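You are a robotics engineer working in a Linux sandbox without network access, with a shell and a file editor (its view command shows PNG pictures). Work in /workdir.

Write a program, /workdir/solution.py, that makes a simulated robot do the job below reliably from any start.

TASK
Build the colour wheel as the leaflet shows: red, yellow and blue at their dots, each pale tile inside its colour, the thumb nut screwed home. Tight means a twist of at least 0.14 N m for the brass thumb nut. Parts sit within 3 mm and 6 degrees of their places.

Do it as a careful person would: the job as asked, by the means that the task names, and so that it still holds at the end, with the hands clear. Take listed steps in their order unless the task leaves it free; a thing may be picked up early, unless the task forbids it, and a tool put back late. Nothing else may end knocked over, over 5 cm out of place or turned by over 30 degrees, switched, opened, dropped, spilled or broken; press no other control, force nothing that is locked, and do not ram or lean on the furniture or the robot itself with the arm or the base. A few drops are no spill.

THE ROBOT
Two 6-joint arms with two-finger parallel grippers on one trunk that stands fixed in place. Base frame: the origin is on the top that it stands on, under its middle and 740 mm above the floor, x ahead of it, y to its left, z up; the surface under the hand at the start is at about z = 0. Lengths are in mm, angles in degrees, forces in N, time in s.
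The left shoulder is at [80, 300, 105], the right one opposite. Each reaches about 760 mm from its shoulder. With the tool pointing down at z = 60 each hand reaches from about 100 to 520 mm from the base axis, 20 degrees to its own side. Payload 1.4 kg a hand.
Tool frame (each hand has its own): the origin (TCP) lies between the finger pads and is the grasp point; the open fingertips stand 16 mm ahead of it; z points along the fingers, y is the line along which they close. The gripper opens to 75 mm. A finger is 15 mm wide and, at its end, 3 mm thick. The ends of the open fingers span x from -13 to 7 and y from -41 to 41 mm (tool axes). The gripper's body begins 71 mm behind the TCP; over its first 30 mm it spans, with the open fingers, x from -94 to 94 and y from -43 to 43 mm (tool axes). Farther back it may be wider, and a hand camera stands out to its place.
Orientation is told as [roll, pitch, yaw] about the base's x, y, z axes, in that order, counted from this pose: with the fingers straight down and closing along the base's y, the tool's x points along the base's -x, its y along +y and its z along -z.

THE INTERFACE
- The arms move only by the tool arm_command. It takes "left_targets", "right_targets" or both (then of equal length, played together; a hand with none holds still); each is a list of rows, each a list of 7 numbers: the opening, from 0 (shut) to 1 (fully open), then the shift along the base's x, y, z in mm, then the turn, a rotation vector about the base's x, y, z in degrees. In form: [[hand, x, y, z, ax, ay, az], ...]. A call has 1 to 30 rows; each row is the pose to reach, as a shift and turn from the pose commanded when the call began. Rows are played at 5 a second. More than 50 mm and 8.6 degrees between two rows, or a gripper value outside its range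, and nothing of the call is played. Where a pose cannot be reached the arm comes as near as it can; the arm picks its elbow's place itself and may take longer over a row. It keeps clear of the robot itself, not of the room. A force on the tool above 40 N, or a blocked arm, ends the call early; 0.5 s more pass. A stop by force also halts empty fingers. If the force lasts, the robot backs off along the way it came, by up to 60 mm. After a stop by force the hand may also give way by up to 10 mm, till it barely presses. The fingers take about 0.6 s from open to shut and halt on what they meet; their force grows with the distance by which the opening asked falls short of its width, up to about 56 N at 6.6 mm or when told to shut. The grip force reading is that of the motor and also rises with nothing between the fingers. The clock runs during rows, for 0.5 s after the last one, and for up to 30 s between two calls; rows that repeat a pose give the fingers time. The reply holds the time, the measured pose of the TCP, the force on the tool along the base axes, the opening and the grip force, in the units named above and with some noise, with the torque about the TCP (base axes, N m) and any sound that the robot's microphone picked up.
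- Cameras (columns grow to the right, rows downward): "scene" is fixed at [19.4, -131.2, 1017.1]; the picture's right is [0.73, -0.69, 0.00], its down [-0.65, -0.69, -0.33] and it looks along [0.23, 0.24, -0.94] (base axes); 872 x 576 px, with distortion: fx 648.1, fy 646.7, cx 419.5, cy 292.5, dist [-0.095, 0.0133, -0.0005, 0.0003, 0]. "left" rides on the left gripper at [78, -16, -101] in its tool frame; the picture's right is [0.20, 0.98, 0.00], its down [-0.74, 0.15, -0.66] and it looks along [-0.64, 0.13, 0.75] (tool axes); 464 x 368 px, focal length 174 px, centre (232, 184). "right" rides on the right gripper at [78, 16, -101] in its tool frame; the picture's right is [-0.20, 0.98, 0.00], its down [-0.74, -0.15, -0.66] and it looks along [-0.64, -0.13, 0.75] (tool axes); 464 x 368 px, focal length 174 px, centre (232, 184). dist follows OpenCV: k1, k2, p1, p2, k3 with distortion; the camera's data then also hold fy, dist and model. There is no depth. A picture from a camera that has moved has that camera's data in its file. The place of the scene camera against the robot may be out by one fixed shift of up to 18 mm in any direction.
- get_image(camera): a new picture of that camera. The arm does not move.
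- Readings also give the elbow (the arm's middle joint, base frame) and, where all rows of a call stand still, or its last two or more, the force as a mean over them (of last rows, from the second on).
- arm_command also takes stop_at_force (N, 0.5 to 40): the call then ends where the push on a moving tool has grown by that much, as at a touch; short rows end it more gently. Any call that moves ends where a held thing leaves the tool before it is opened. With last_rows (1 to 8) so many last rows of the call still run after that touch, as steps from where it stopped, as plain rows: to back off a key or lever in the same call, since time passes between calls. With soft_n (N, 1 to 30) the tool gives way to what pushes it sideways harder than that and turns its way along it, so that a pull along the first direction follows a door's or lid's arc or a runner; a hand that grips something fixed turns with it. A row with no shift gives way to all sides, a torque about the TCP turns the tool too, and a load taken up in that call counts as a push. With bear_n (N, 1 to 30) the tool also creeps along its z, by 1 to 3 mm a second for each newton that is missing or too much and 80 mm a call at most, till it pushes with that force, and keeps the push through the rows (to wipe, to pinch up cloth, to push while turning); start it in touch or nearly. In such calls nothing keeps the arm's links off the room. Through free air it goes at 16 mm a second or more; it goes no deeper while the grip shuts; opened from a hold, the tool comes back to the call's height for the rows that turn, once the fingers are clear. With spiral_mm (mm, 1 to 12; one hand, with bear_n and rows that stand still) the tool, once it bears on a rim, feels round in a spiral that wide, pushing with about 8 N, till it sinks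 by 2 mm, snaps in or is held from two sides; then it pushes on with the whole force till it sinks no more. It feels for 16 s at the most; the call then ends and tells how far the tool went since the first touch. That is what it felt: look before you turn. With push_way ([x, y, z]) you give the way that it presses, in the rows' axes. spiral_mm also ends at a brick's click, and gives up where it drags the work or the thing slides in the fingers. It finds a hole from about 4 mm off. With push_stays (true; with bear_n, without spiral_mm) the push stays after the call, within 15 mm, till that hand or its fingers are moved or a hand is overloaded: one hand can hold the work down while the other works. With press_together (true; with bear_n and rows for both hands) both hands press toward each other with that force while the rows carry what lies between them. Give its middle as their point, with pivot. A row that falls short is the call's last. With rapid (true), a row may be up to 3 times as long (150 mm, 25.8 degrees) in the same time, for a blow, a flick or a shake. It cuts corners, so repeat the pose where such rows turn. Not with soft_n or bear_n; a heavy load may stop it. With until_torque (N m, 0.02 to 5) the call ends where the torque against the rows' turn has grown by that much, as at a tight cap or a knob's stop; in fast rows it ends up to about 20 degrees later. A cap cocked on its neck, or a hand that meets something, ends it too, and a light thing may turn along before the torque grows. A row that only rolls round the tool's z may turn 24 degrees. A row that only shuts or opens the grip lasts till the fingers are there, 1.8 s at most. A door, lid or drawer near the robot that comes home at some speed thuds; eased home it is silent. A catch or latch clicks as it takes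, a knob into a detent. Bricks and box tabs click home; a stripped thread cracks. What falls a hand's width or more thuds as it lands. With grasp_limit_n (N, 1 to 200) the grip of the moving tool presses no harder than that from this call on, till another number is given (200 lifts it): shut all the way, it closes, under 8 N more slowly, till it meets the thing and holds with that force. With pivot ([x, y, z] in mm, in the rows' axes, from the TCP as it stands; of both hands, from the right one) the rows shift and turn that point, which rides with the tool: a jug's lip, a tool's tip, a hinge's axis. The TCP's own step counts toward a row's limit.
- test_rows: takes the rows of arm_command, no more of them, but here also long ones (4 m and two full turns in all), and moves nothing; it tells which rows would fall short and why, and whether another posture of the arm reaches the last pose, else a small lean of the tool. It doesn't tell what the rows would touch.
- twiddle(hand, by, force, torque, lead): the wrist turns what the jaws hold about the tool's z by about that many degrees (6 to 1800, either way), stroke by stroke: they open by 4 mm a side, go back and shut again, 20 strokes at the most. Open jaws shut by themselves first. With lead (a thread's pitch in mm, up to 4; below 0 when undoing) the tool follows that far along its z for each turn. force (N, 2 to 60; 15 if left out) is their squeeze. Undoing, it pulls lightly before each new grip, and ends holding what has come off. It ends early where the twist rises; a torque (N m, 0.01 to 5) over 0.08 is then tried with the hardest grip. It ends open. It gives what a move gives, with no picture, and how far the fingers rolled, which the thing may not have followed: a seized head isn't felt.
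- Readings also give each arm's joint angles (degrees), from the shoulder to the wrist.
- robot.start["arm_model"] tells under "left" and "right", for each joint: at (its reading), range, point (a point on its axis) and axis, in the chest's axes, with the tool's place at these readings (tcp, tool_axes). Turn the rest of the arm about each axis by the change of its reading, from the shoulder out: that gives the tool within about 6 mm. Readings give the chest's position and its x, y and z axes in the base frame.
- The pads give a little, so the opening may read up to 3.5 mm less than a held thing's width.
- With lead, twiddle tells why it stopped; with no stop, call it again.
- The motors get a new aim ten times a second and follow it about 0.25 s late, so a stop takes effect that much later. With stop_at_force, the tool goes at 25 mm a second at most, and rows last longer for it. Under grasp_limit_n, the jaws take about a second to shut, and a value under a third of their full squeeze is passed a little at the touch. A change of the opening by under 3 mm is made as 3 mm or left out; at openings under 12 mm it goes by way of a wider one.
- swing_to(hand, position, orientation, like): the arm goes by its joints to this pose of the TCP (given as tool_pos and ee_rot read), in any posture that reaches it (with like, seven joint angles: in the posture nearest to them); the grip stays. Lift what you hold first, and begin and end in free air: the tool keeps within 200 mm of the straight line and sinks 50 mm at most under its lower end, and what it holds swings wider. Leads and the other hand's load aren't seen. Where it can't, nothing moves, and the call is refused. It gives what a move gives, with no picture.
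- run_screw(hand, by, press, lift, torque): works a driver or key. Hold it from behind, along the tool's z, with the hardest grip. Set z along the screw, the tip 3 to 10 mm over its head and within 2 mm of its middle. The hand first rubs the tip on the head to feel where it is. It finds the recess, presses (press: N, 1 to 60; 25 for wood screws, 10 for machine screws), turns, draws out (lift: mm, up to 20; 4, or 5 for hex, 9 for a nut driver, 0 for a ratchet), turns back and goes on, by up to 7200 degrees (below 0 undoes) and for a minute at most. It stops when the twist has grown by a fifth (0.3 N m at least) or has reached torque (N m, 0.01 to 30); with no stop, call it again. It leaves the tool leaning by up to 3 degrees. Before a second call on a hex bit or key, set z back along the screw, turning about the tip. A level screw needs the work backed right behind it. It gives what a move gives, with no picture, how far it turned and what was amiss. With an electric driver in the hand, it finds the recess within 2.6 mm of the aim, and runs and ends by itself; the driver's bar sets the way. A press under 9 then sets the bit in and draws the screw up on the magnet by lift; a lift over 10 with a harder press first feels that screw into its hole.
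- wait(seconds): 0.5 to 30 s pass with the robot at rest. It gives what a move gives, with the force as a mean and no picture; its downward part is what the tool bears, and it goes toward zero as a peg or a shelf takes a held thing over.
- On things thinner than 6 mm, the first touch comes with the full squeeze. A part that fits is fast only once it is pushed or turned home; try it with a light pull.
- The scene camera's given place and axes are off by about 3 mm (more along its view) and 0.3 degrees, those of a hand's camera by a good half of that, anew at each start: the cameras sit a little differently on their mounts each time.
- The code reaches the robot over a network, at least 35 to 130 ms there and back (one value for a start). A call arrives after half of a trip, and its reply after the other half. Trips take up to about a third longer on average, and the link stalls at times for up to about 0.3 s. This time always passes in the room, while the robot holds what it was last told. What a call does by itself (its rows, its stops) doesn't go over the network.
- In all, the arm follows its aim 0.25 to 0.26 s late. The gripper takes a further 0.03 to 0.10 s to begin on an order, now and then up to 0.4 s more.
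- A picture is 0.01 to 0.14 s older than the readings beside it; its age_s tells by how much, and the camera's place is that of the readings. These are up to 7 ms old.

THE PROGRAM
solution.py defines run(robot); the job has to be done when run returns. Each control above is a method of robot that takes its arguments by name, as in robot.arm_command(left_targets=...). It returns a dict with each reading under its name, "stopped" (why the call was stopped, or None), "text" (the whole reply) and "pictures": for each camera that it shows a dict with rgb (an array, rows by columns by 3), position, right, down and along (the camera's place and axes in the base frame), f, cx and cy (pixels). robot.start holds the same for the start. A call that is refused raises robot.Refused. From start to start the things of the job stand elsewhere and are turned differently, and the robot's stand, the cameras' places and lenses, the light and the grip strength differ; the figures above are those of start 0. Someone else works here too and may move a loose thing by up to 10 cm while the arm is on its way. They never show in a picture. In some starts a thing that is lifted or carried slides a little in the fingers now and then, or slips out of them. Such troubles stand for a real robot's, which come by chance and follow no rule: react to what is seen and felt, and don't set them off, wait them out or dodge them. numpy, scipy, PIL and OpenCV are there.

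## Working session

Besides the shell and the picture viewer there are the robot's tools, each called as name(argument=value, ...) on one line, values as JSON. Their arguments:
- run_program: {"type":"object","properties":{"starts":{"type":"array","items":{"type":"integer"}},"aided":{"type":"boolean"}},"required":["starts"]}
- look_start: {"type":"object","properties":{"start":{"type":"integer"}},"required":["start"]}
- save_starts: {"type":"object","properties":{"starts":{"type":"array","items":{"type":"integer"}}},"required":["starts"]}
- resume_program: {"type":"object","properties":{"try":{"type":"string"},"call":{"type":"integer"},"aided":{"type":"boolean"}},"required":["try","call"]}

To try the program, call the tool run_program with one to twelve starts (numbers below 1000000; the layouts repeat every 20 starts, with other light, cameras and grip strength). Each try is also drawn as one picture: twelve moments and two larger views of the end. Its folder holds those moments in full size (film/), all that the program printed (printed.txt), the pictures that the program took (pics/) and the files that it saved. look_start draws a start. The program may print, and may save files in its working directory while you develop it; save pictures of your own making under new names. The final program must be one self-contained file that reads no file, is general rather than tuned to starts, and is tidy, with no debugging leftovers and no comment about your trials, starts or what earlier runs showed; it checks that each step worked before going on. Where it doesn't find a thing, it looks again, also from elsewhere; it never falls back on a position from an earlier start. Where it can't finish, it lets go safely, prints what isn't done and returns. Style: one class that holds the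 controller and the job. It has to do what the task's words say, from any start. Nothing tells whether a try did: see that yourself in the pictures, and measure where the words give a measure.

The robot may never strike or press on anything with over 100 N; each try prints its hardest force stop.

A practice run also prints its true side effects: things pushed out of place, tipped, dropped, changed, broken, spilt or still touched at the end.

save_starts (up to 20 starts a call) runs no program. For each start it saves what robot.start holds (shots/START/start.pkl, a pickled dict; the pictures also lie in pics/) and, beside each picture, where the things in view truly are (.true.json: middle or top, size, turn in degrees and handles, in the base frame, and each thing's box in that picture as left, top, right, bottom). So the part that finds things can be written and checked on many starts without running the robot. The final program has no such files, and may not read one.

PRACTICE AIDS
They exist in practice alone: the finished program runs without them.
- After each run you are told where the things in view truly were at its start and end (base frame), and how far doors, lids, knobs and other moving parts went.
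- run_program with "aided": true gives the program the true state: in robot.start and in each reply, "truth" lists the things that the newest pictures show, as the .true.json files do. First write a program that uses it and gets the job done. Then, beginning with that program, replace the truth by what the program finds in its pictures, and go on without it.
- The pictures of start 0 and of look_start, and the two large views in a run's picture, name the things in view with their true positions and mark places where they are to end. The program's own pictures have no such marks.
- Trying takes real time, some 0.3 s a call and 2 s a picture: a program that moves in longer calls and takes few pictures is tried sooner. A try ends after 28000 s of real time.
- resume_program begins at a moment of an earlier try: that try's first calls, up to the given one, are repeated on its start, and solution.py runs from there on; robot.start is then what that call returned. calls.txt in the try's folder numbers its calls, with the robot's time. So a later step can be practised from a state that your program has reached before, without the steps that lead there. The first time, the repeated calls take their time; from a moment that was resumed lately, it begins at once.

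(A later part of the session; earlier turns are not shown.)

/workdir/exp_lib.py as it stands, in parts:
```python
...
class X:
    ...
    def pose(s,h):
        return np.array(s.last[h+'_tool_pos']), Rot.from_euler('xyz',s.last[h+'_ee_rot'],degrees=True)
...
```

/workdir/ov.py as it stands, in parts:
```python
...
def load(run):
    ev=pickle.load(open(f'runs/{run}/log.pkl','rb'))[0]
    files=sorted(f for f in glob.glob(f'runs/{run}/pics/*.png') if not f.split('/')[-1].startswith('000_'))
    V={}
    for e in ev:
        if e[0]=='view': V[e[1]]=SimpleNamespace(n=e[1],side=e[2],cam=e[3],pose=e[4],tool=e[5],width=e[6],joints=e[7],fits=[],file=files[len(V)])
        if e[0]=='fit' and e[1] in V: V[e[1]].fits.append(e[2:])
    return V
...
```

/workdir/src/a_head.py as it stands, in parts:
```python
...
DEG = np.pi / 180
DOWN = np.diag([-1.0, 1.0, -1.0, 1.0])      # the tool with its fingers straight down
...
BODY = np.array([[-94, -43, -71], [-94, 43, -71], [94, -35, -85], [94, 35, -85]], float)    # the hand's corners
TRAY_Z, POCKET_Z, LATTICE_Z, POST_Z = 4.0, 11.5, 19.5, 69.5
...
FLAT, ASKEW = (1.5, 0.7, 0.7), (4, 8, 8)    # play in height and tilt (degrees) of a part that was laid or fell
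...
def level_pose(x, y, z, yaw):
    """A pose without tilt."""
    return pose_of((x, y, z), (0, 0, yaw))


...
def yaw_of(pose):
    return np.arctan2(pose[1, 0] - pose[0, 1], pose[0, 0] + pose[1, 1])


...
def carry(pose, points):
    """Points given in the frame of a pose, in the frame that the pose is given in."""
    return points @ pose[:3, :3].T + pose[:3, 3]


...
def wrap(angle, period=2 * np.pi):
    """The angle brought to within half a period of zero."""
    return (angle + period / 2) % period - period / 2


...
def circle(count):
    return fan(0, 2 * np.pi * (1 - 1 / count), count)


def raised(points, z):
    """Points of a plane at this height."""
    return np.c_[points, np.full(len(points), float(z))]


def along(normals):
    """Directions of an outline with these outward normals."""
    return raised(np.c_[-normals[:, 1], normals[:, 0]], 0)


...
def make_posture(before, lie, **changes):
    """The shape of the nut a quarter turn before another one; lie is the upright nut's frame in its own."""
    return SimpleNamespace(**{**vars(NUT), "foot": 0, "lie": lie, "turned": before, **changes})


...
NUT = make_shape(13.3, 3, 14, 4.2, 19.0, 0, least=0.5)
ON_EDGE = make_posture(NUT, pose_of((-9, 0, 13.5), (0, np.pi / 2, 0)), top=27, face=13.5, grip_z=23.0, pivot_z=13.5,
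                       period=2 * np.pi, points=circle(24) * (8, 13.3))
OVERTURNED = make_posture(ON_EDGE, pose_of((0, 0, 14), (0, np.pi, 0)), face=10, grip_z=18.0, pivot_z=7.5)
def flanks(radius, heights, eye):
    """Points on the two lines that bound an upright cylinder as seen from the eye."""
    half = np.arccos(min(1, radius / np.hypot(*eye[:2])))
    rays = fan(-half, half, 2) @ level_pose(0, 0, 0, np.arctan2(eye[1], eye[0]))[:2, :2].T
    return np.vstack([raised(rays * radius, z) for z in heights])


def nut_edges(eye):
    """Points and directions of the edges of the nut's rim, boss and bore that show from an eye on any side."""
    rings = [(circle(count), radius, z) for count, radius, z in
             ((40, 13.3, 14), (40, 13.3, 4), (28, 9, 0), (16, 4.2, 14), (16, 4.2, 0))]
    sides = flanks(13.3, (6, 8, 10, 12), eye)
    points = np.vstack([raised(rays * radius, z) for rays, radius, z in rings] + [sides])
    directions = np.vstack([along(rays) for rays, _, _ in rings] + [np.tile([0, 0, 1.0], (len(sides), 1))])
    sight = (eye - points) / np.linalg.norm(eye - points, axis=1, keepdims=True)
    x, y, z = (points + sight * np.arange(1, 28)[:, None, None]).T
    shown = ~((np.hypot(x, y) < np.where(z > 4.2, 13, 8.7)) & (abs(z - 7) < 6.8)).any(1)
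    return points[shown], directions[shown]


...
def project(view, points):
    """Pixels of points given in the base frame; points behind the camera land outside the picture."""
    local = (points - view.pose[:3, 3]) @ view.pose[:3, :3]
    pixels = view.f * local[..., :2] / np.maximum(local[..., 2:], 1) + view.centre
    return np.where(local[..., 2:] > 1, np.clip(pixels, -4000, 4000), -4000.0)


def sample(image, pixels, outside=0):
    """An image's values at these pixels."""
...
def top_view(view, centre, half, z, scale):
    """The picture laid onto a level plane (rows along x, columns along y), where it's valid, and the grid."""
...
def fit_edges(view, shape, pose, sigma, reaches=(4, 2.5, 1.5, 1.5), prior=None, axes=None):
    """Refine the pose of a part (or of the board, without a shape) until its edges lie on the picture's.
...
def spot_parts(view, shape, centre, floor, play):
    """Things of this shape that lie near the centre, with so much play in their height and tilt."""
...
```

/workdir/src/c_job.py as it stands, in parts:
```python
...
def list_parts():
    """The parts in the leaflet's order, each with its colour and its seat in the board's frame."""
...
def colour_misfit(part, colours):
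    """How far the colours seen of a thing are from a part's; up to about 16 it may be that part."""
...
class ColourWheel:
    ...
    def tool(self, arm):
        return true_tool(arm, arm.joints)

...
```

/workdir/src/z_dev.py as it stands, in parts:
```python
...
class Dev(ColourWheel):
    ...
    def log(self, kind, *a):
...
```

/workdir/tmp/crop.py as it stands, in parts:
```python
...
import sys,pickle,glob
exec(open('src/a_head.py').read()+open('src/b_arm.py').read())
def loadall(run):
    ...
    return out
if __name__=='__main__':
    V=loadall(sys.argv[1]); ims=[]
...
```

View /workdir/tmp/a.png

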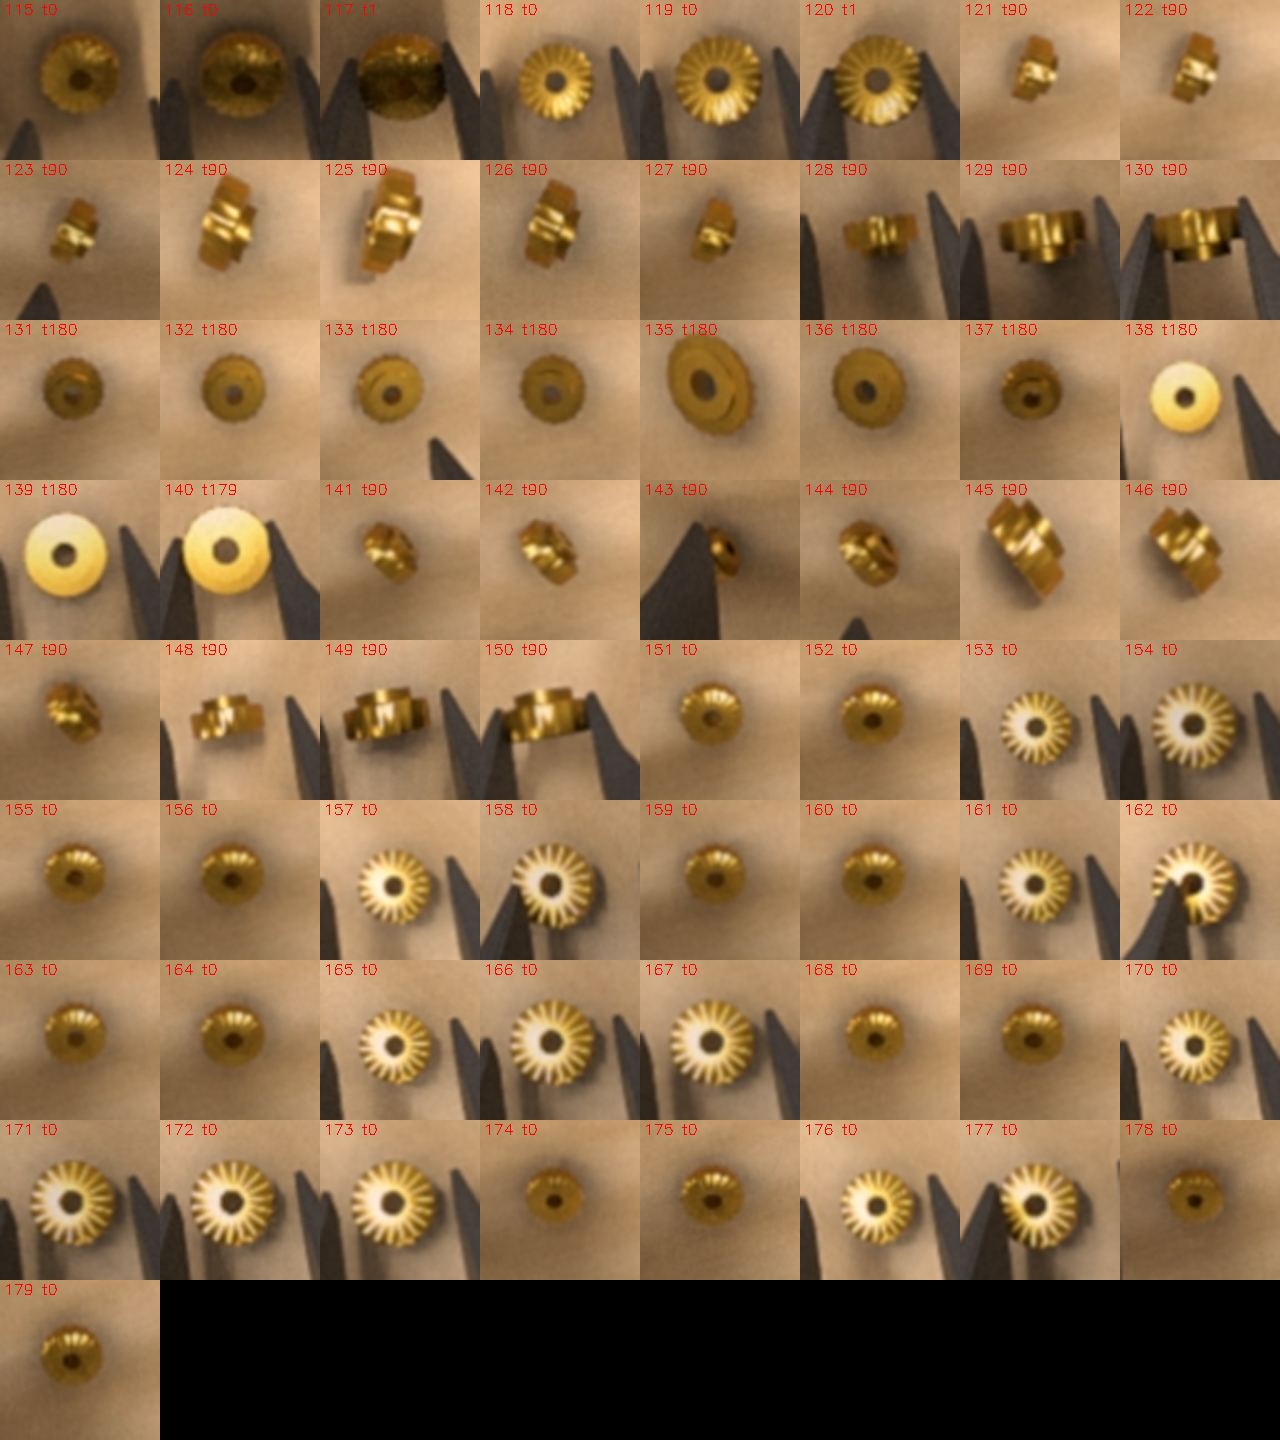

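```bash
cd /workdir && python3 tmp/crop.py 029_start3001 127 128 129 130 137 139 147 148 149 150 -m && python3 - <<'E'
import sys; sys.argv=['x']
exec(open('tmp/crop.py').read().split("if __name__")[0])
np.set_printoptions(precision=1,suppress=True,linewidth=200)
V=[v for v in loadall('029_start3001') if v.n in(119,139,149,154,158,166)]
ims=[]
for v in V:
    print(v.n,v.t and v.t['centre'],v.tool[:3,3],yaw_of(v.tool@DOWN)/DEG,'body',carry(v.tool,BODY)[:2])
    im=v.rgb.copy(); cv2.putText(im,str(v.n),(5,20),0,.7,(255,0,0),2); ims.append(im)
cv2.imwrite('tmp/b.png',np.vstack([np.hstack(ims[k:k+3]) for k in range(0,6,3)])[...,::-1])
ev=pickle.load(open('runs/029_start3001/log.pkl','rb'))[0]
for e in ev:
    if e[0]=='call' and (e[1] in (348,350,404,406,431,433) or 446<=e[1]<=451):
        r=e[5]; print(e[1],r['right_tool_pos'],r['right_ee_rot'],r['right_force'],r['right_ft_torque'],r['right_joint angles'],r['right_elbow'])
E
ls runs/029_start3001/film
```

```text
119 [326.0, -295.0, 11.0] [ 321.9 -287.1   29.3] 120.14194538842092 body [[ 300.2 -163.8   23.1]
 [ 225.8 -206.9   23.4]]
139 [327.0, -296.0, 11.0] [ 325.7 -303.4   30.8] -59.96557678139823 body [[ 347.5 -426.8   35.8]
 [ 421.9 -383.7   35.6]]
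149 [326.0, -301.0, 18.0] [ 324.9 -309.5   32.1] -61.35992128027208 body [[ 343.6 -433.4   36.3]
 [ 419.1 -392.2   36.3]]
154 [326.0, -302.0, 11.0] [ 320.4 -310.8   30.2] -119.84785941537905 body [[ 224.5 -391.4   24.4]
 [ 299.  -434.3   24.8]]
158 [335.0, -307.0, 11.0] [ 334.4 -324.3   29.9] -120.31301818862607 body [[ 237.9 -404.2   23.2]
 [ 312.2 -447.6   23.1]]
166 [333.0, -302.0, 11.0] [ 326.6 -311.3   30.3] -119.81884593303191 body [[ 230.6 -391.9   24.6]
 [ 305.2 -434.8   25.1]]
348 [324.3, -286.9, 30.8] [-0.3, 39.9, 119.4] [0.0, -0.5, 0.3] [0.03, 0.04, -0.01] [34.8, 6.5, 0.0, 137.7, 39.9, 129.8, -83.3] [101.1, -271.1, 366.9]
350 [325.6, -285.6, 24.9] [-0.3, 40.4, 120.3] [-1.9, -0.3, 8.1] [0.87, 0.65, 0.13] [35.1, 7.6, 0.0, 138.5, 37.7, 130.2, -83.9] [105.0, -268.0, 366.8]
404 [327.4, -303.5, 32.8] [-0.5, 34.6, -60.7] [-0.4, -0.5, 0.7] [0.03, -0.01, 0.03] [-19.3, 32.9, 0.0, 98.4, 76.4, 68.4, 35.8] [214.0, -354.0, 327.1]
406 [327.3, -303.4, 23.3] [-0.8, 34.7, -61.2] [-0.4, 0.9, 3.1] [-0.37, -0.16, -0.02] [-19.4, 33.9, 0.0, 99.3, 74.7, 68.4, 36.1] [218.0, -355.1, 324.0]
431 [326.9, -309.2, 34.0] [-0.3, 34.9, -62.0] [-0.1, 0.4, -0.4] [-0.02, 0.0, 0.01] [-20.7, 32.8, 0.0, 98.4, 76.7, 68.1, 35.6] [211.9, -358.0, 327.0]
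433 [327.4, -309.1, 20.9] [0.1, 35.1, -61.5] [1.2, -2.7, 5.6] [-0.35, -0.07, 0.02] [-20.7, 34.4, 0.0, 99.3, 74.3, 67.9, 35.2] [218.2, -359.8, 323.0]
446 [321.9, -313.9, 58.1] [0.7, 39.1, -119.6] [0.0, 0.3, 1.6] [-0.04, 0.09, -0.03] [-35.0, 1.2, 0.0, 135.1, 47.2, 51.0, 83.6] [81.0, -314.9, 369.1]
447 [321.8, -313.8, 58.1] [0.6, 39.1, -119.6] [0.8, -0.1, 1.3] [-0.02, 0.06, -0.01] [-35.0, 1.2, 0.0, 135.1, 47.3, 51.0, 83.6] [81.0, -314.9, 369.1]
449 [322.8, -311.5, 31.5] [-0.1, 39.7, -120.5] [0.3, -1.4, 0.8] [-0.05, 0.04, -0.01] [-34.6, 5.5, 0.0, 138.5, 39.6, 50.4, 84.5] [97.0, -326.0, 368.0]
451 [325.0, -312.3, 32.7] [0.6, 41.4, -120.9] [-8.3, 1.3, 21.2] [-2.19, 0.92, -0.69] [-35.2, 5.6, 0.0, 139.2, 38.2, 48.7, 84.9] [97.0, -326.0, 368.0]
00_741s.png
01_780s.png
02_822s.png
03_822s.png
04_866s.png
05_912s.png
06_961s.png
07_1013s.png
08_1068s.png
09_1068s.png
10_1126s.png
11_1137s.png
```

View /workdir/tmp/a.png

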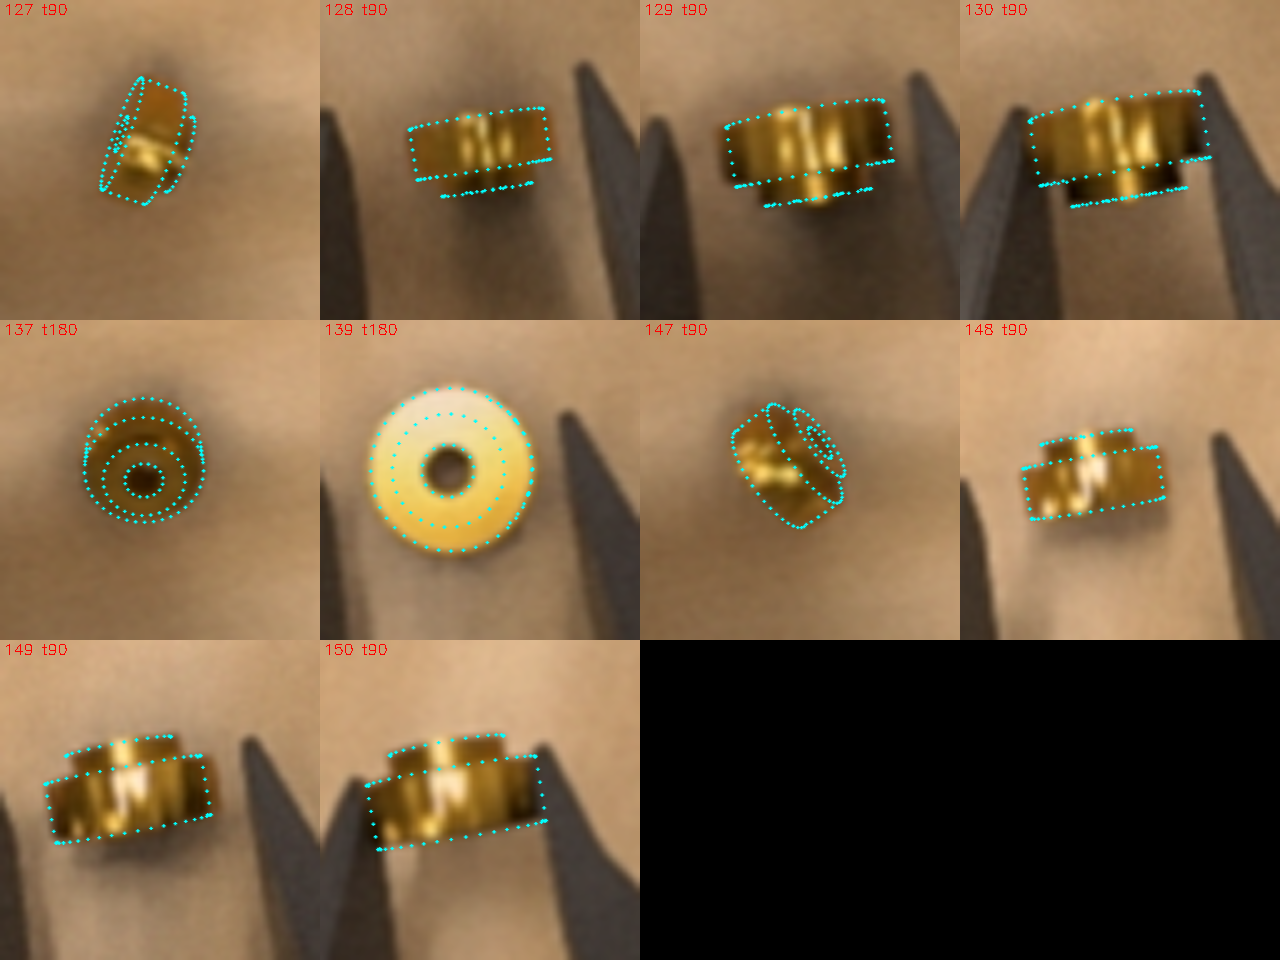

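View /workdir/tmp/b.png

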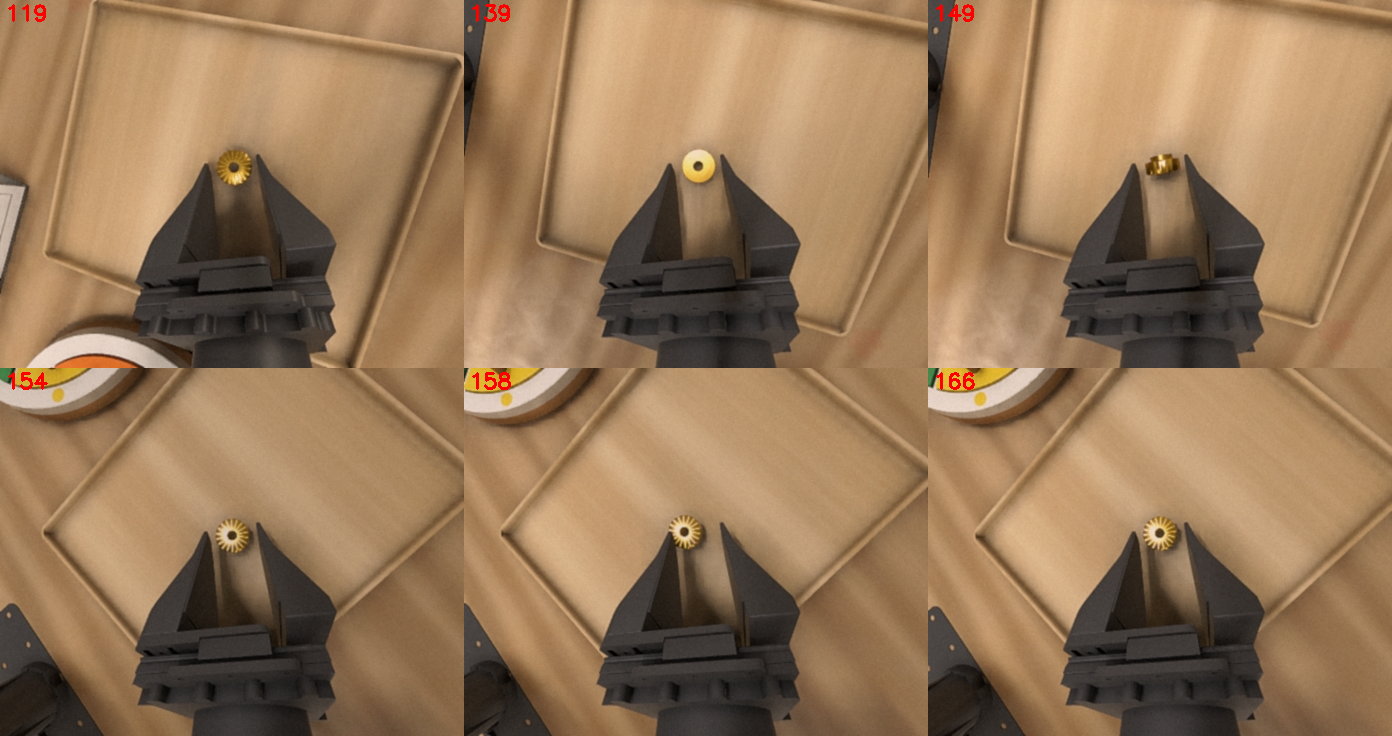

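```bash
cd /workdir && python3 - <<'E'
import sys; sys.argv=['x']
exec(open('tmp/crop.py').read().split("if __name__")[0])
V={v.n:v for v in loadall('029_start3001')}
# top views at several heights, two different pictures side by side blended
rows=[]
for z in (4,10,16,22):
    ims=[]
    for n in (154,119,125):
        im,valid,g=top_view(V[n].view,(215,-200),45,z,3.5)
        im=np.clip((im-100)*1.8+100,0,255).astype(np.uint8)
        for k in range(0,315,35): im[k,::3]=0; im[::3,k]=0
        cv2.putText(im,f'{n} z{z}',(4,16),0,.6,(255,0,0),2); ims.append(im)
    rows.append(np.vstack(ims))
cv2.imwrite('tmp/a.png',np.hstack(rows)[...,::-1])
E
```

```text
(no output)
```

View /workdir/tmp/a.png

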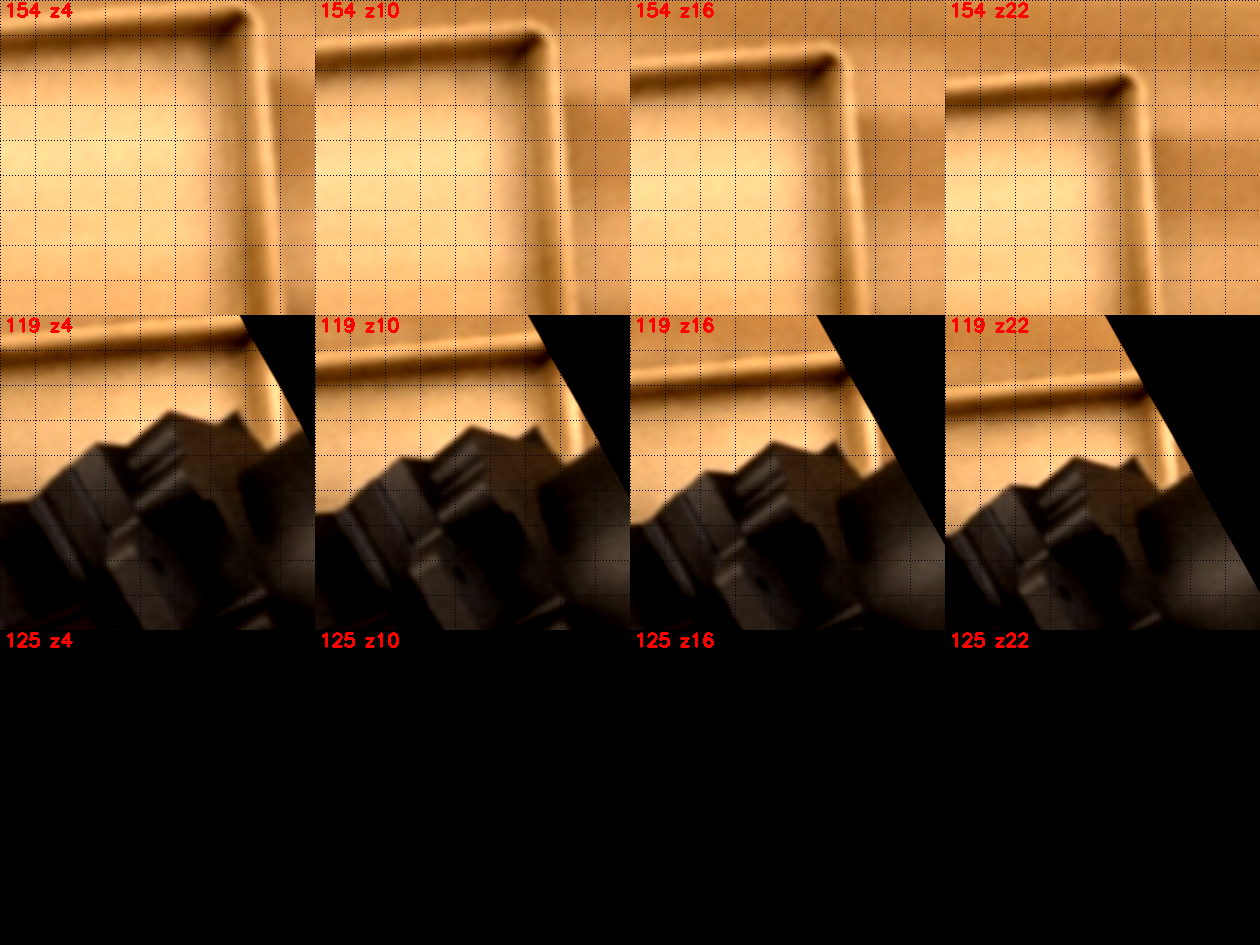

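```bash
cd /workdir && python3 - <<'E'
import sys; sys.argv=['x']
exec(open('tmp/crop.py').read().split("if __name__")[0])
np.set_printoptions(precision=1,suppress=True,linewidth=200)
ev=pickle.load(open('runs/029_start3001/log.pkl','rb'))[0]
for e in ev:
    if e[0]=='call' and (355<=e[1]<=359 or 377<=e[1]<=387 or 411<=e[1]<=414 or 438<=e[1]<=441):
        r=e[5]; F=np.array(r['right_force']); T=np.array(r['right_ft_torque'])
        print(e[1],len(e[4]['right_targets']),r['right_tool_pos'],r['right_ee_rot'],r['right_width'],F,T*100,'lever',np.array([-T[1],T[0]])/F[2]*1000 if F[2]>2 else '',r['right_joint angles'])
V={v.n:v for v in loadall('029_start3001')}
rows=[]
for z in (8,14,20,26):
    ims=[]
    for n in (139,121,122,123):
        im,valid,g=top_view(V[n].view,(330,-400),40,z,3)
        im=np.clip((im-100)*1.8+100,0,255).astype(np.uint8)
        for k in range(0,240,30): im[k,::3]=0; im[::3,k]=0
        cv2.putText(im,f'{n} z{z}',(4,16),0,.6,(255,0,0),2); ims.append(im)
    rows.append(np.vstack(ims))
cv2.imwrite('tmp/a.png',np.hstack(rows)[...,::-1])
for n in (139,121,122,123): print(n,V[n].view.pose[:3,3])
E
```

```text
355 21 [319.6, -304.9, 45.0] [0.8, -46.0, 58.4] 26.6 [ 0.6  1.3 -0.5] [-4.  5. -3.] lever  [-20.9, -7.3, 0.0, 134.8, 42.6, 44.8, -75.5]
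356 11 [321.1, -304.1, 24.0] [1.5, -46.9, 57.8] 26.6 [ 1.  -1.1  1.8] [-7.  4.  3.] lever  [-21.2, -4.2, 0.0, 137.8, 36.9, 43.8, -75.6]
357 11 [323.4, -302.2, 23.2] [1.2, -48.3, 57.9] 26.6 [-1.  -1.4  3.4] [ 4.  2. -3.] lever [-5.9 11.8] [-21.4, -3.9, 0.0, 138.4, 35.4, 42.5, -75.4]
358 2 [323.3, -303.3, 22.2] [0.8, -47.9, 58.1] 37.7 [-0.3 -0.8  1.1] [10.  3. -1.] lever  [-21.4, -3.9, 0.0, 138.5, 35.1, 43.0, -75.4]
359 5 [321.3, -302.5, 48.3] [1.9, -47.6, 57.3] 37.7 [ 0.   0.  -1.2] [ 2. -6.  2.] lever  [-21.3, -6.9, 0.0, 134.4, 43.0, 43.1, -75.2]
378 11 [323.6, -281.6, 23.3] [-0.5, 38.9, 61.0] 37.7 [ 0.5 -0.1  4.7] [ 21.  -2. -12.] lever [ 4.3 44.7] [23.0, 37.3, 0.0, 96.8, 78.1, 113.1, -31.4]
379 11 [323.5, -280.1, 27.9] [-0.2, 38.5, 60.5] 37.7 [-0.1  0.6 -0.2] [-1.  3. -2.] lever  [23.0, 36.9, 0.0, 96.0, 79.2, 112.4, -31.1]
380 2 [323.5, -280.1, 27.9] [-0.2, 38.4, 60.5] 26.3 [1.2 0.9 0. ] [-4.  1.  3.] lever  [22.9, 36.9, 0.0, 96.0, 79.2, 112.4, -31.1]
381 5 [322.8, -280.4, 51.6] [0.1, 38.7, 60.7] 26.3 [ 0.2  0.  -1.6] [2. 1. 2.] lever  [22.9, 34.6, 0.0, 94.0, 83.8, 112.4, -31.1]
383 18 [320.2, -304.4, 43.9] [0.6, -40.8, 58.6] 26.3 [-0.4 -0.7  0. ] [-6.  7. -1.] lever  [-17.4, -7.5, 0.0, 133.6, 42.8, 50.5, -72.2]
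384 11 [320.3, -303.8, 18.7] [1.3, -41.1, 58.4] 26.3 [-1.   0.  -0.9] [ 2.  4. -3.] lever  [-17.5, -4.2, 0.0, 137.0, 36.8, 50.0, -72.6]
385 11 [323.4, -301.8, 18.2] [1.0, -41.9, 58.5] 26.3 [-1.  -1.3  1.7] [ 5. -3.  0.] lever  [-17.3, -3.9, 0.0, 137.2, 35.5, 49.3, -72.0]
386 2 [323.9, -301.3, 18.3] [0.8, -42.0, 58.7] 37.2 [-0.7 -0.6 -0.1] [6. 1. 5.] lever  [-17.2, -3.9, 0.0, 137.2, 35.3, 49.3, -72.0]
387 5 [323.2, -300.2, 44.1] [1.5, -41.9, 58.4] 37.2 [-0.1 -1.5 -0.7] [ 0. -6.  4.] lever  [-17.0, -6.6, 0.0, 133.1, 42.6, 49.3, -71.9]
411 22 [321.0, -291.3, 45.0] [0.4, -41.2, -60.2] 26.2 [-0.8  0.1  0.9] [3. 1. 0.] lever  [18.5, -7.2, 0.0, 133.0, 43.9, 130.1, 74.8]
412 11 [323.3, -294.1, 29.2] [0.2, -43.3, -60.1] 26.2 [-0.4  0.7  5.7] [-3.  8.  0.] lever [-14.   -5.3] [19.0, -4.9, 0.0, 135.8, 38.9, 132.3, 75.1]
413 2 [323.3, -294.0, 29.7] [0.1, -43.3, -60.0] 37.2 [-0.3 -1.1  0.1] [ 2. -5.  0.] lever  [19.1, -5.0, 0.0, 135.7, 39.0, 132.3, 75.1]
414 5 [321.6, -294.9, 56.0] [-0.7, -43.0, -59.5] 37.2 [ 0.  -0.6 -2.3] [ 2. -8.  0.] lever  [18.9, -7.6, 0.0, 131.4, 46.5, 132.1, 74.9]
438 20 [321.5, -295.1, 41.1] [1.1, -40.7, -63.0] 26.0 [-0.2 -0.5  0.2] [3. 7. 7.] lever  [17.4, -6.4, 0.0, 133.1, 43.7, 129.8, 76.6]
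439 11 [325.0, -297.9, 24.4] [1.3, -42.6, -62.9] 26.0 [-0.5  0.6  5. ] [-4.  9.  4.] lever [-18.  -8.] [17.7, -4.1, 0.0, 136.0, 38.0, 131.6, 76.3]
440 2 [325.0, -297.6, 24.8] [1.3, -42.7, -62.8] 37.9 [-0.9  0.4  0.4] [ 1.  2. -1.] lever  [17.8, -4.2, 0.0, 136.0, 38.0, 131.7, 76.2]
441 5 [323.9, -298.2, 51.2] [0.3, -42.5, -62.1] 37.9 [-0.2  0.5 -0.9] [ 1. -5. -3.] lever  [17.8, -6.6, 0.0, 131.5, 45.6, 131.7, 76.2]
139 [ 335.  -288.2  157.3]
121 [ 245.8 -283.9  199.4]
122 [ 263.8 -274.3  199.5]
123 [ 249.7 -244.5  199.2]
```

View /workdir/tmp/a.png

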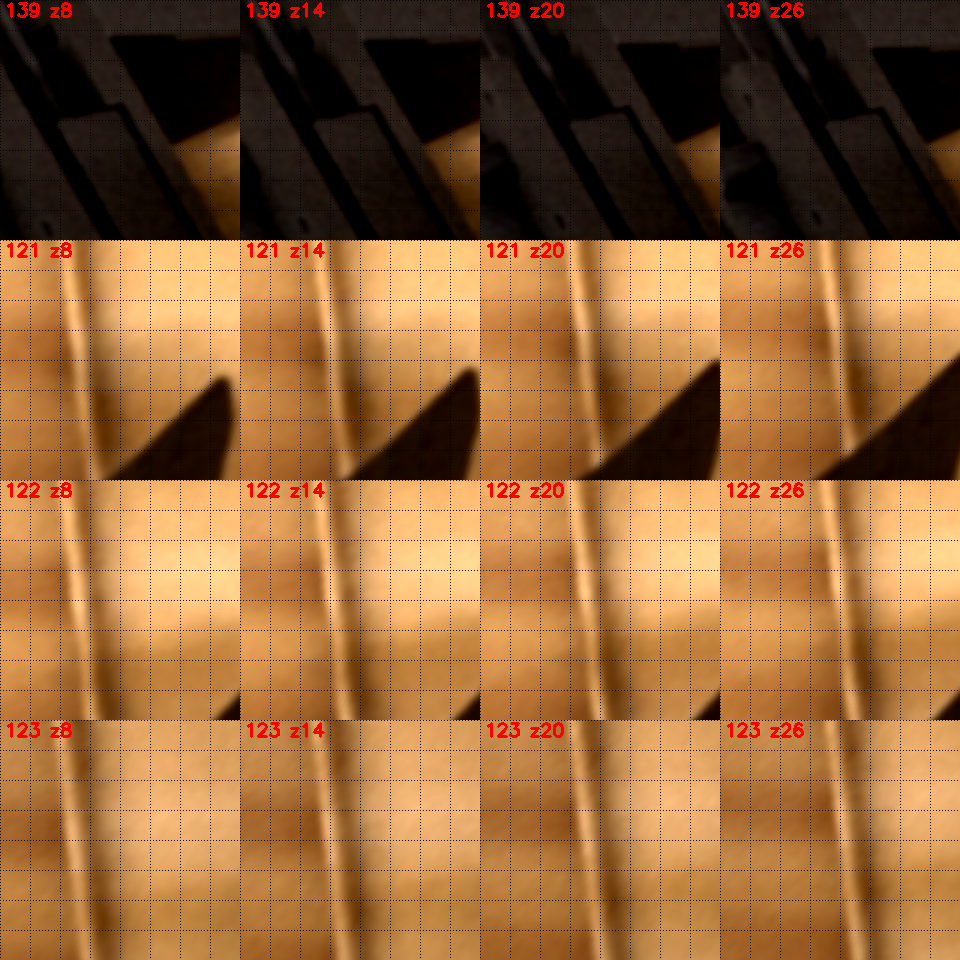

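```bash
cd /workdir && cat > tmp/t7.py <<'E'
import sys; sys.argv=['x']
exec(open('tmp/crop.py').read().split("if __name__")[0])
np.set_printoptions(precision=2,suppress=True,linewidth=200)
V=[v for v in loadall('029_start3001') if v.t and v.t['tilt']>45 and v.width>30]
def mk(R,r,h,H):
    def nut_edges(eye):
        rings = [(circle(count), radius, z) for count, radius, z in ((40, R, H), (40, R, h), (28, r, 0), (16, 4.2, H), (16, 4.2, 0))]
        sides = flanks(R, (6, 8, 10, 12), eye)
        points = np.vstack([raised(rays * radius, z) for rays, radius, z in rings] + [sides])
        directions = np.vstack([along(rays) for rays, _, _ in rings] + [np.tile([0, 0, 1.0], (len(sides), 1))])
        sight = (eye - points) / np.linalg.norm(eye - points, axis=1, keepdims=True)
        x, y, z = (points + sight * np.arange(1, 28)[:, None, None]).T
        shown = ~((np.hypot(x, y) < np.where(z > h+.2, R-.3, r-.3)) & (abs(z - H/2) < H/2-.2)).any(1)
        return points[shown], directions[shown]
    return nut_edges
for R,r,h,H in [(13.3,9,4,14),(13.6,9,4,14),(14,9,4,14),(13.6,8.5,4,14),(13.6,8,4,14),(13.6,7.5,4,14),(13.6,8,4.5,14),(13.6,8,5,14),(13.6,8,4,13.5),(13.3,8,4,14)]:
    globals()['nut_edges']=mk(R,r,h,H); out={90:[],180:[]}
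    for v in V:
        t=v.t; shape=ON_EDGE if t['tilt']<135 else OVERTURNED
        yaws=[0] if shape is OVERTURNED else [t['yaw']-90]
        fit=max((fit_edges(v.view,shape,level_pose(t['centre'][0]-3+dx,t['centre'][1]-2.5+dy,3.2,y*DEG),(8,8,3,.7,.7,8),(3,2,1.5,1.5)) for y in yaws for dx in(-2,0,2) for dy in(-2,0,2)),key=share_of)
        if fit.count>30: out[90 if shape is ON_EDGE else 180].append((fit.share,fit.pose[2,3]))
    print(R,r,h,H,[(k,np.mean(o,0),np.min(o,0)[0].round(2)) for k,o in out.items()])
E
python3 tmp/t7.py
```

```text
13.3 9 4 14 [(90, array([0.78, 1.03]), np.float64(0.62)), (180, array([0.79, 5.64]), np.float64(0.73))]
13.6 9 4 14 [(90, array([0.78, 1.2 ]), np.float64(0.63)), (180, array([0.79, 2.9 ]), np.float64(0.73))]
14 9 4 14 [(90, array([ 0.8 , -0.11]), np.float64(0.62)), (180, array([ 0.79, -0.73]), np.float64(0.71))]
13.6 8.5 4 14 [(90, array([0.79, 1.31]), np.float64(0.61)), (180, array([0.75, 3.38]), np.float64(0.68))]
13.6 8 4 14 [(90, array([0.78, 1.59]), np.float64(0.62)), (180, array([0.7 , 3.35]), np.float64(0.6))]
13.6 7.5 4 14 [(90, array([0.77, 2.12]), np.float64(0.56)), (180, array([0.67, 3.13]), np.float64(0.61))]
13.6 8 4.5 14 [(90, array([0.81, 2.29]), np.float64(0.65)), (180, array([0.7 , 3.98]), np.float64(0.62))]
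13.6 8 5 14 [(90, array([0.77, 3.1 ]), np.float64(0.64)), (180, array([0.7 , 4.64]), np.float64(0.62))]
13.6 8 4 13.5 [(90, array([0.79, 3.87]), np.float64(0.58)), (180, array([0.71, 3.54]), np.float64(0.62))]
13.3 8 4 14 [(90, array([0.77, 2.25]), np.float64(0.63)), (180, array([0.7 , 6.34]), np.float64(0.61))]
```

```bash
cd /workdir && python3 - <<'E'
p='src/a_head.py'; s=open(p).read()
s=s.replace("((40, 13.3, 14), (40, 13.3, 4), (28, 9, 0)","((40, 13.6, 14), (40, 13.6, 4.5), (28, 9, 0)").replace("flanks(13.3, (6, 8, 10, 12), eye)","flanks(13.6, (6, 8, 10, 12), eye)").replace("np.where(z > 4.2, 13, 8.7)","np.where(z > 4.7, 13.3, 8.7)")
open(p,'w').write(s)
E
cat > tmp/t8.py <<'E'
import sys,time; runs=sys.argv[1:]; sys.argv=['x']
exec(open('tmp/crop.py').read().split("if __name__")[0]+''.join(l for l in open('src/c_job.py') if '#DEV' not in l))
np.set_printoptions(precision=2,suppress=True,linewidth=200)
nut=list_parts()[-1]
UP=make_posture(None,np.eye(4))
for run in runs:
  for v in loadall(run):
    if not v.t or v.width<70: continue
    if sample(v.view.hidden,project(v.view,np.array(v.t['centre'],float)),1)[0]: continue
    c=np.array(v.t['centre'][:2])-(3,2.5); s=f"{v.n} t{v.t['tilt']:3d} "; t0=time.time()
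    for name,shape in (('N',NUT),('U',UP),('E',ON_EDGE),('O',OVERTURNED)):
        fits=spot_parts(v.view,shape,v.tool[:3,3],TRAY_Z,ASKEW)
        near=[f for f in fits if np.hypot(*(f.pose[:2,3]-c))<15]; far=[f for f in fits if np.hypot(*(f.pose[:2,3]-c))>=15 and colour_misfit(nut,f.colours)<7 and f.worth>.5]
        s+=f"| {name} "+(f"{near[0].worth:.2f} z{near[0].pose[2,3]:5.1f} tl{np.arccos(near[0].pose[2,2])/DEG:3.0f} c{colour_misfit(nut,near[0].colours):4.1f}" if near else ' '*23)+f" F{len(far)} "
        if name=='E' and near and v.t['tilt']==90: s+=f"dy{wrap(yaw_of(near[0].pose)/DEG-v.t['yaw']+90,360):4.0f}"
    print(s,f'{time.time()-t0:.1f}s')
E
python3 tmp/t8.py 029_start3001
```

```text
121 t 90 | N 0.45 z  0.7 tl 15 c 1.6 F0 | U 0.54 z -5.9 tl 12 c 0.8 F0 | E 0.54 z -0.3 tl  1 c 0.3 F0 dy  -0| O 0.54 z -4.9 tl 12 c 1.4 F0  1.1s
122 t 90 | N 0.43 z  4.4 tl 12 c 1.0 F0 | U 0.54 z  7.0 tl 10 c 0.6 F0 | E 0.48 z  1.4 tl  2 c 0.0 F0 dy  13| O                         F0  1.2s
123 t 90 | N 0.51 z  0.6 tl  5 c 0.5 F0 | U 0.49 z  0.4 tl  6 c 0.8 F0 | E 0.56 z  3.5 tl  2 c 3.7 F0 dy   1| O                         F0  1.5s
124 t 90 | N                         F0 | U                         F0 | E                         F0 | O                         F0  1.1s
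125 t 90 | N                         F0 | U 0.51 z  8.6 tl  6 c 1.0 F0 | E 0.51 z -0.4 tl  5 c 0.1 F0 dy  -3| O 0.50 z -0.5 tl  1 c 4.5 F0  0.6s
126 t 90 | N                         F0 | U                         F0 | E                         F0 | O                         F0  1.0s
127 t 90 | N 0.51 z  0.7 tl  3 c 0.2 F0 | U 0.54 z -0.2 tl  3 c 0.2 F0 | E 0.62 z  7.1 tl  6 c 0.2 F0 dy-178| O 0.54 z  5.4 tl 13 c 0.4 F0  0.6s
131 t180 | N 0.78 z  6.6 tl 11 c 0.0 F0 | U 0.86 z  2.2 tl 17 c 0.0 F0 | E                         F0 | O 0.76 z  4.4 tl  6 c 0.0 F0  0.8s
132 t180 | N 0.76 z  6.5 tl 10 c 0.3 F0 | U 0.84 z  2.8 tl 10 c 0.3 F0 | E                         F0 | O 0.72 z  4.8 tl  2 c 0.2 F0  1.0s
133 t180 | N 0.79 z  3.1 tl  2 c 0.4 F0 | U 0.84 z  0.7 tl  4 c 0.4 F0 | E                         F0 | O 0.82 z  3.1 tl  2 c 0.4 F0  0.7s
134 t180 | N 0.75 z  6.3 tl 10 c 0.1 F0 | U 0.83 z  2.6 tl 12 c 0.1 F0 | E                         F0 | O 0.74 z  4.8 tl  2 c 0.0 F0  0.8s
135 t180 | N 0.69 z  9.1 tl 11 c 0.0 F0 | U 0.78 z  4.6 tl 14 c 0.0 F0 | E 0.47 z  3.1 tl  6 c 1.0 F0 | O 0.87 z  6.4 tl  1 c 0.0 F0  1.3s
136 t180 | N 0.75 z  7.5 tl  9 c 0.0 F0 | U 0.83 z  3.9 tl  9 c 0.0 F0 | E                         F0 | O 0.82 z  7.2 tl  3 c 0.0 F0  0.8s
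137 t180 | N 0.88 z  2.8 tl 15 c 0.0 F0 | U 0.76 z -0.7 tl  7 c 0.0 F0 | E 0.48 z -5.2 tl  1 c 0.1 F0 | O 0.79 z  1.8 tl  4 c 0.0 F0  0.9s
141 t 90 | N 0.51 z  8.4 tl 11 c 0.5 F0 | U 0.57 z  5.4 tl 15 c 0.4 F0 | E 0.50 z  3.2 tl  3 c 0.3 F0 dy 125| O 0.54 z -0.8 tl 14 c 0.3 F0  1.0s
142 t 90 | N 0.63 z  5.1 tl  8 c 0.7 F0 | U 0.59 z -0.3 tl 13 c 0.8 F0 | E 0.62 z  5.6 tl  3 c 2.7 F0 dy 151| O 0.55 z -1.7 tl 13 c 0.8 F0  0.7s
144 t 90 | N 0.51 z  7.2 tl 18 c 0.1 F0 | U 0.61 z  8.0 tl 14 c 0.3 F0 | E 0.56 z  4.3 tl  1 c 0.3 F0 dy -72| O 0.47 z  9.6 tl  5 c 0.3 F0  1.1s
145 t 90 | N                         F0 | U                         F0 | E                         F0 | O 0.49 z  2.4 tl  6 c 2.7 F0  0.6s
146 t 90 | N                         F0 | U 0.56 z  6.3 tl  1 c 7.9 F0 | E 0.62 z  3.7 tl  2 c14.4 F0 dy   1| O                         F0  0.3s
147 t 90 | N 0.60 z  0.0 tl  9 c 1.6 F0 | U 0.58 z -2.5 tl  8 c 1.8 F0 | E                         F0 | O 0.56 z  1.4 tl 11 c10.0 F0  0.4s
151 t  0 | N 0.89 z  1.6 tl  1 c 0.0 F0 | U 0.88 z  1.9 tl  3 c 0.0 F0 | E 0.54 z -5.1 tl  1 c 0.1 F0 | O 0.53 z  1.5 tl  2 c 0.0 F0  0.7s
152 t  0 | N 0.91 z  1.1 tl  3 c 0.0 F0 | U 0.86 z  0.2 tl  3 c 0.0 F0 | E 0.62 z -3.1 tl  4 c 0.0 F0 | O 0.58 z  5.2 tl  4 c 0.0 F0  0.9s
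155 t  0 | N 0.92 z  0.7 tl  1 c 0.0 F0 | U 0.88 z  0.4 tl  2 c 0.0 F0 | E 0.55 z  1.2 tl 15 c 0.0 F0 | O 0.58 z  6.2 tl  5 c 0.0 F0  0.5s
156 t  0 | N 0.93 z  0.8 tl  3 c 0.0 F0 | U 0.89 z  0.1 tl  2 c 0.0 F0 | E 0.57 z -4.4 tl  1 c 0.0 F0 | O 0.60 z  0.7 tl  8 c 0.0 F0  0.4s
159 t  0 | N 0.89 z  1.6 tl  3 c 0.0 F0 | U 0.94 z  1.5 tl  3 c 0.0 F0 | E 0.66 z -0.6 tl  9 c 0.0 F0 | O 0.60 z  0.5 tl  4 c 0.0 F0  0.4s
160 t  0 | N 0.96 z  1.6 tl  3 c 0.0 F0 | U 0.93 z  0.9 tl  4 c 0.0 F0 | E 0.64 z -3.8 tl  3 c 0.0 F0 | O 0.70 z  1.8 tl  5 c 0.0 F0  0.4s
163 t  0 | N 0.84 z  2.1 tl  2 c 0.0 F0 | U 0.86 z  1.6 tl  3 c 0.0 F0 | E 0.47 z -5.6 tl  1 c 0.0 F0 | O 0.64 z -0.8 tl  5 c 0.0 F0  0.4s
164 t  0 | N 0.92 z  1.9 tl  3 c 0.0 F0 | U 0.94 z  1.5 tl  3 c 0.0 F0 | E 0.54 z -3.0 tl  5 c 0.0 F0 | O 0.62 z  7.7 tl  5 c 0.0 F0  0.5s
168 t  0 | N 0.88 z  0.8 tl  4 c 0.0 F0 | U 0.91 z  0.6 tl  5 c 0.0 F0 | E 0.58 z  6.1 tl  4 c 0.2 F0 | O 0.54 z 15.8 tl  8 c 0.6 F0  0.4s
169 t  0 | N 0.83 z  0.0 tl  2 c 0.0 F0 | U 0.88 z  1.6 tl  4 c 0.0 F0 | E 0.67 z  4.2 tl 13 c 0.0 F0 | O 0.57 z  1.2 tl  8 c 0.0 F0  0.4s
174 t  0 | N 0.89 z -0.5 tl  6 c 0.0 F0 | U 0.87 z -0.3 tl  6 c 0.0 F0 | E 0.49 z  3.9 tl 10 c 0.0 F0 | O 0.72 z  7.8 tl 13 c 0.0 F0  0.3s
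175 t  0 | N 0.83 z -0.3 tl  4 c 0.0 F0 | U 0.87 z  0.2 tl  4 c 0.0 F0 | E 0.56 z  3.3 tl  2 c 0.3 F0 | O 0.56 z  4.1 tl  4 c 0.0 F0  0.3s
178 t  0 | N 0.78 z -0.8 tl 10 c 0.0 F0 | U 0.84 z  0.4 tl 11 c 0.0 F0 | E 0.69 z  0.6 tl  3 c 0.0 F0 | O 0.62 z  6.7 tl 11 c 0.0 F0  0.3s
179 t  0 | N 0.81 z  0.4 tl  3 c 0.0 F0 | U 0.85 z  0.9 tl  4 c 0.1 F0 | E 0.54 z -3.5 tl  3 c 0.1 F0 | O 0.61 z  7.7 tl 14 c 0.0 F0  0.3s
```

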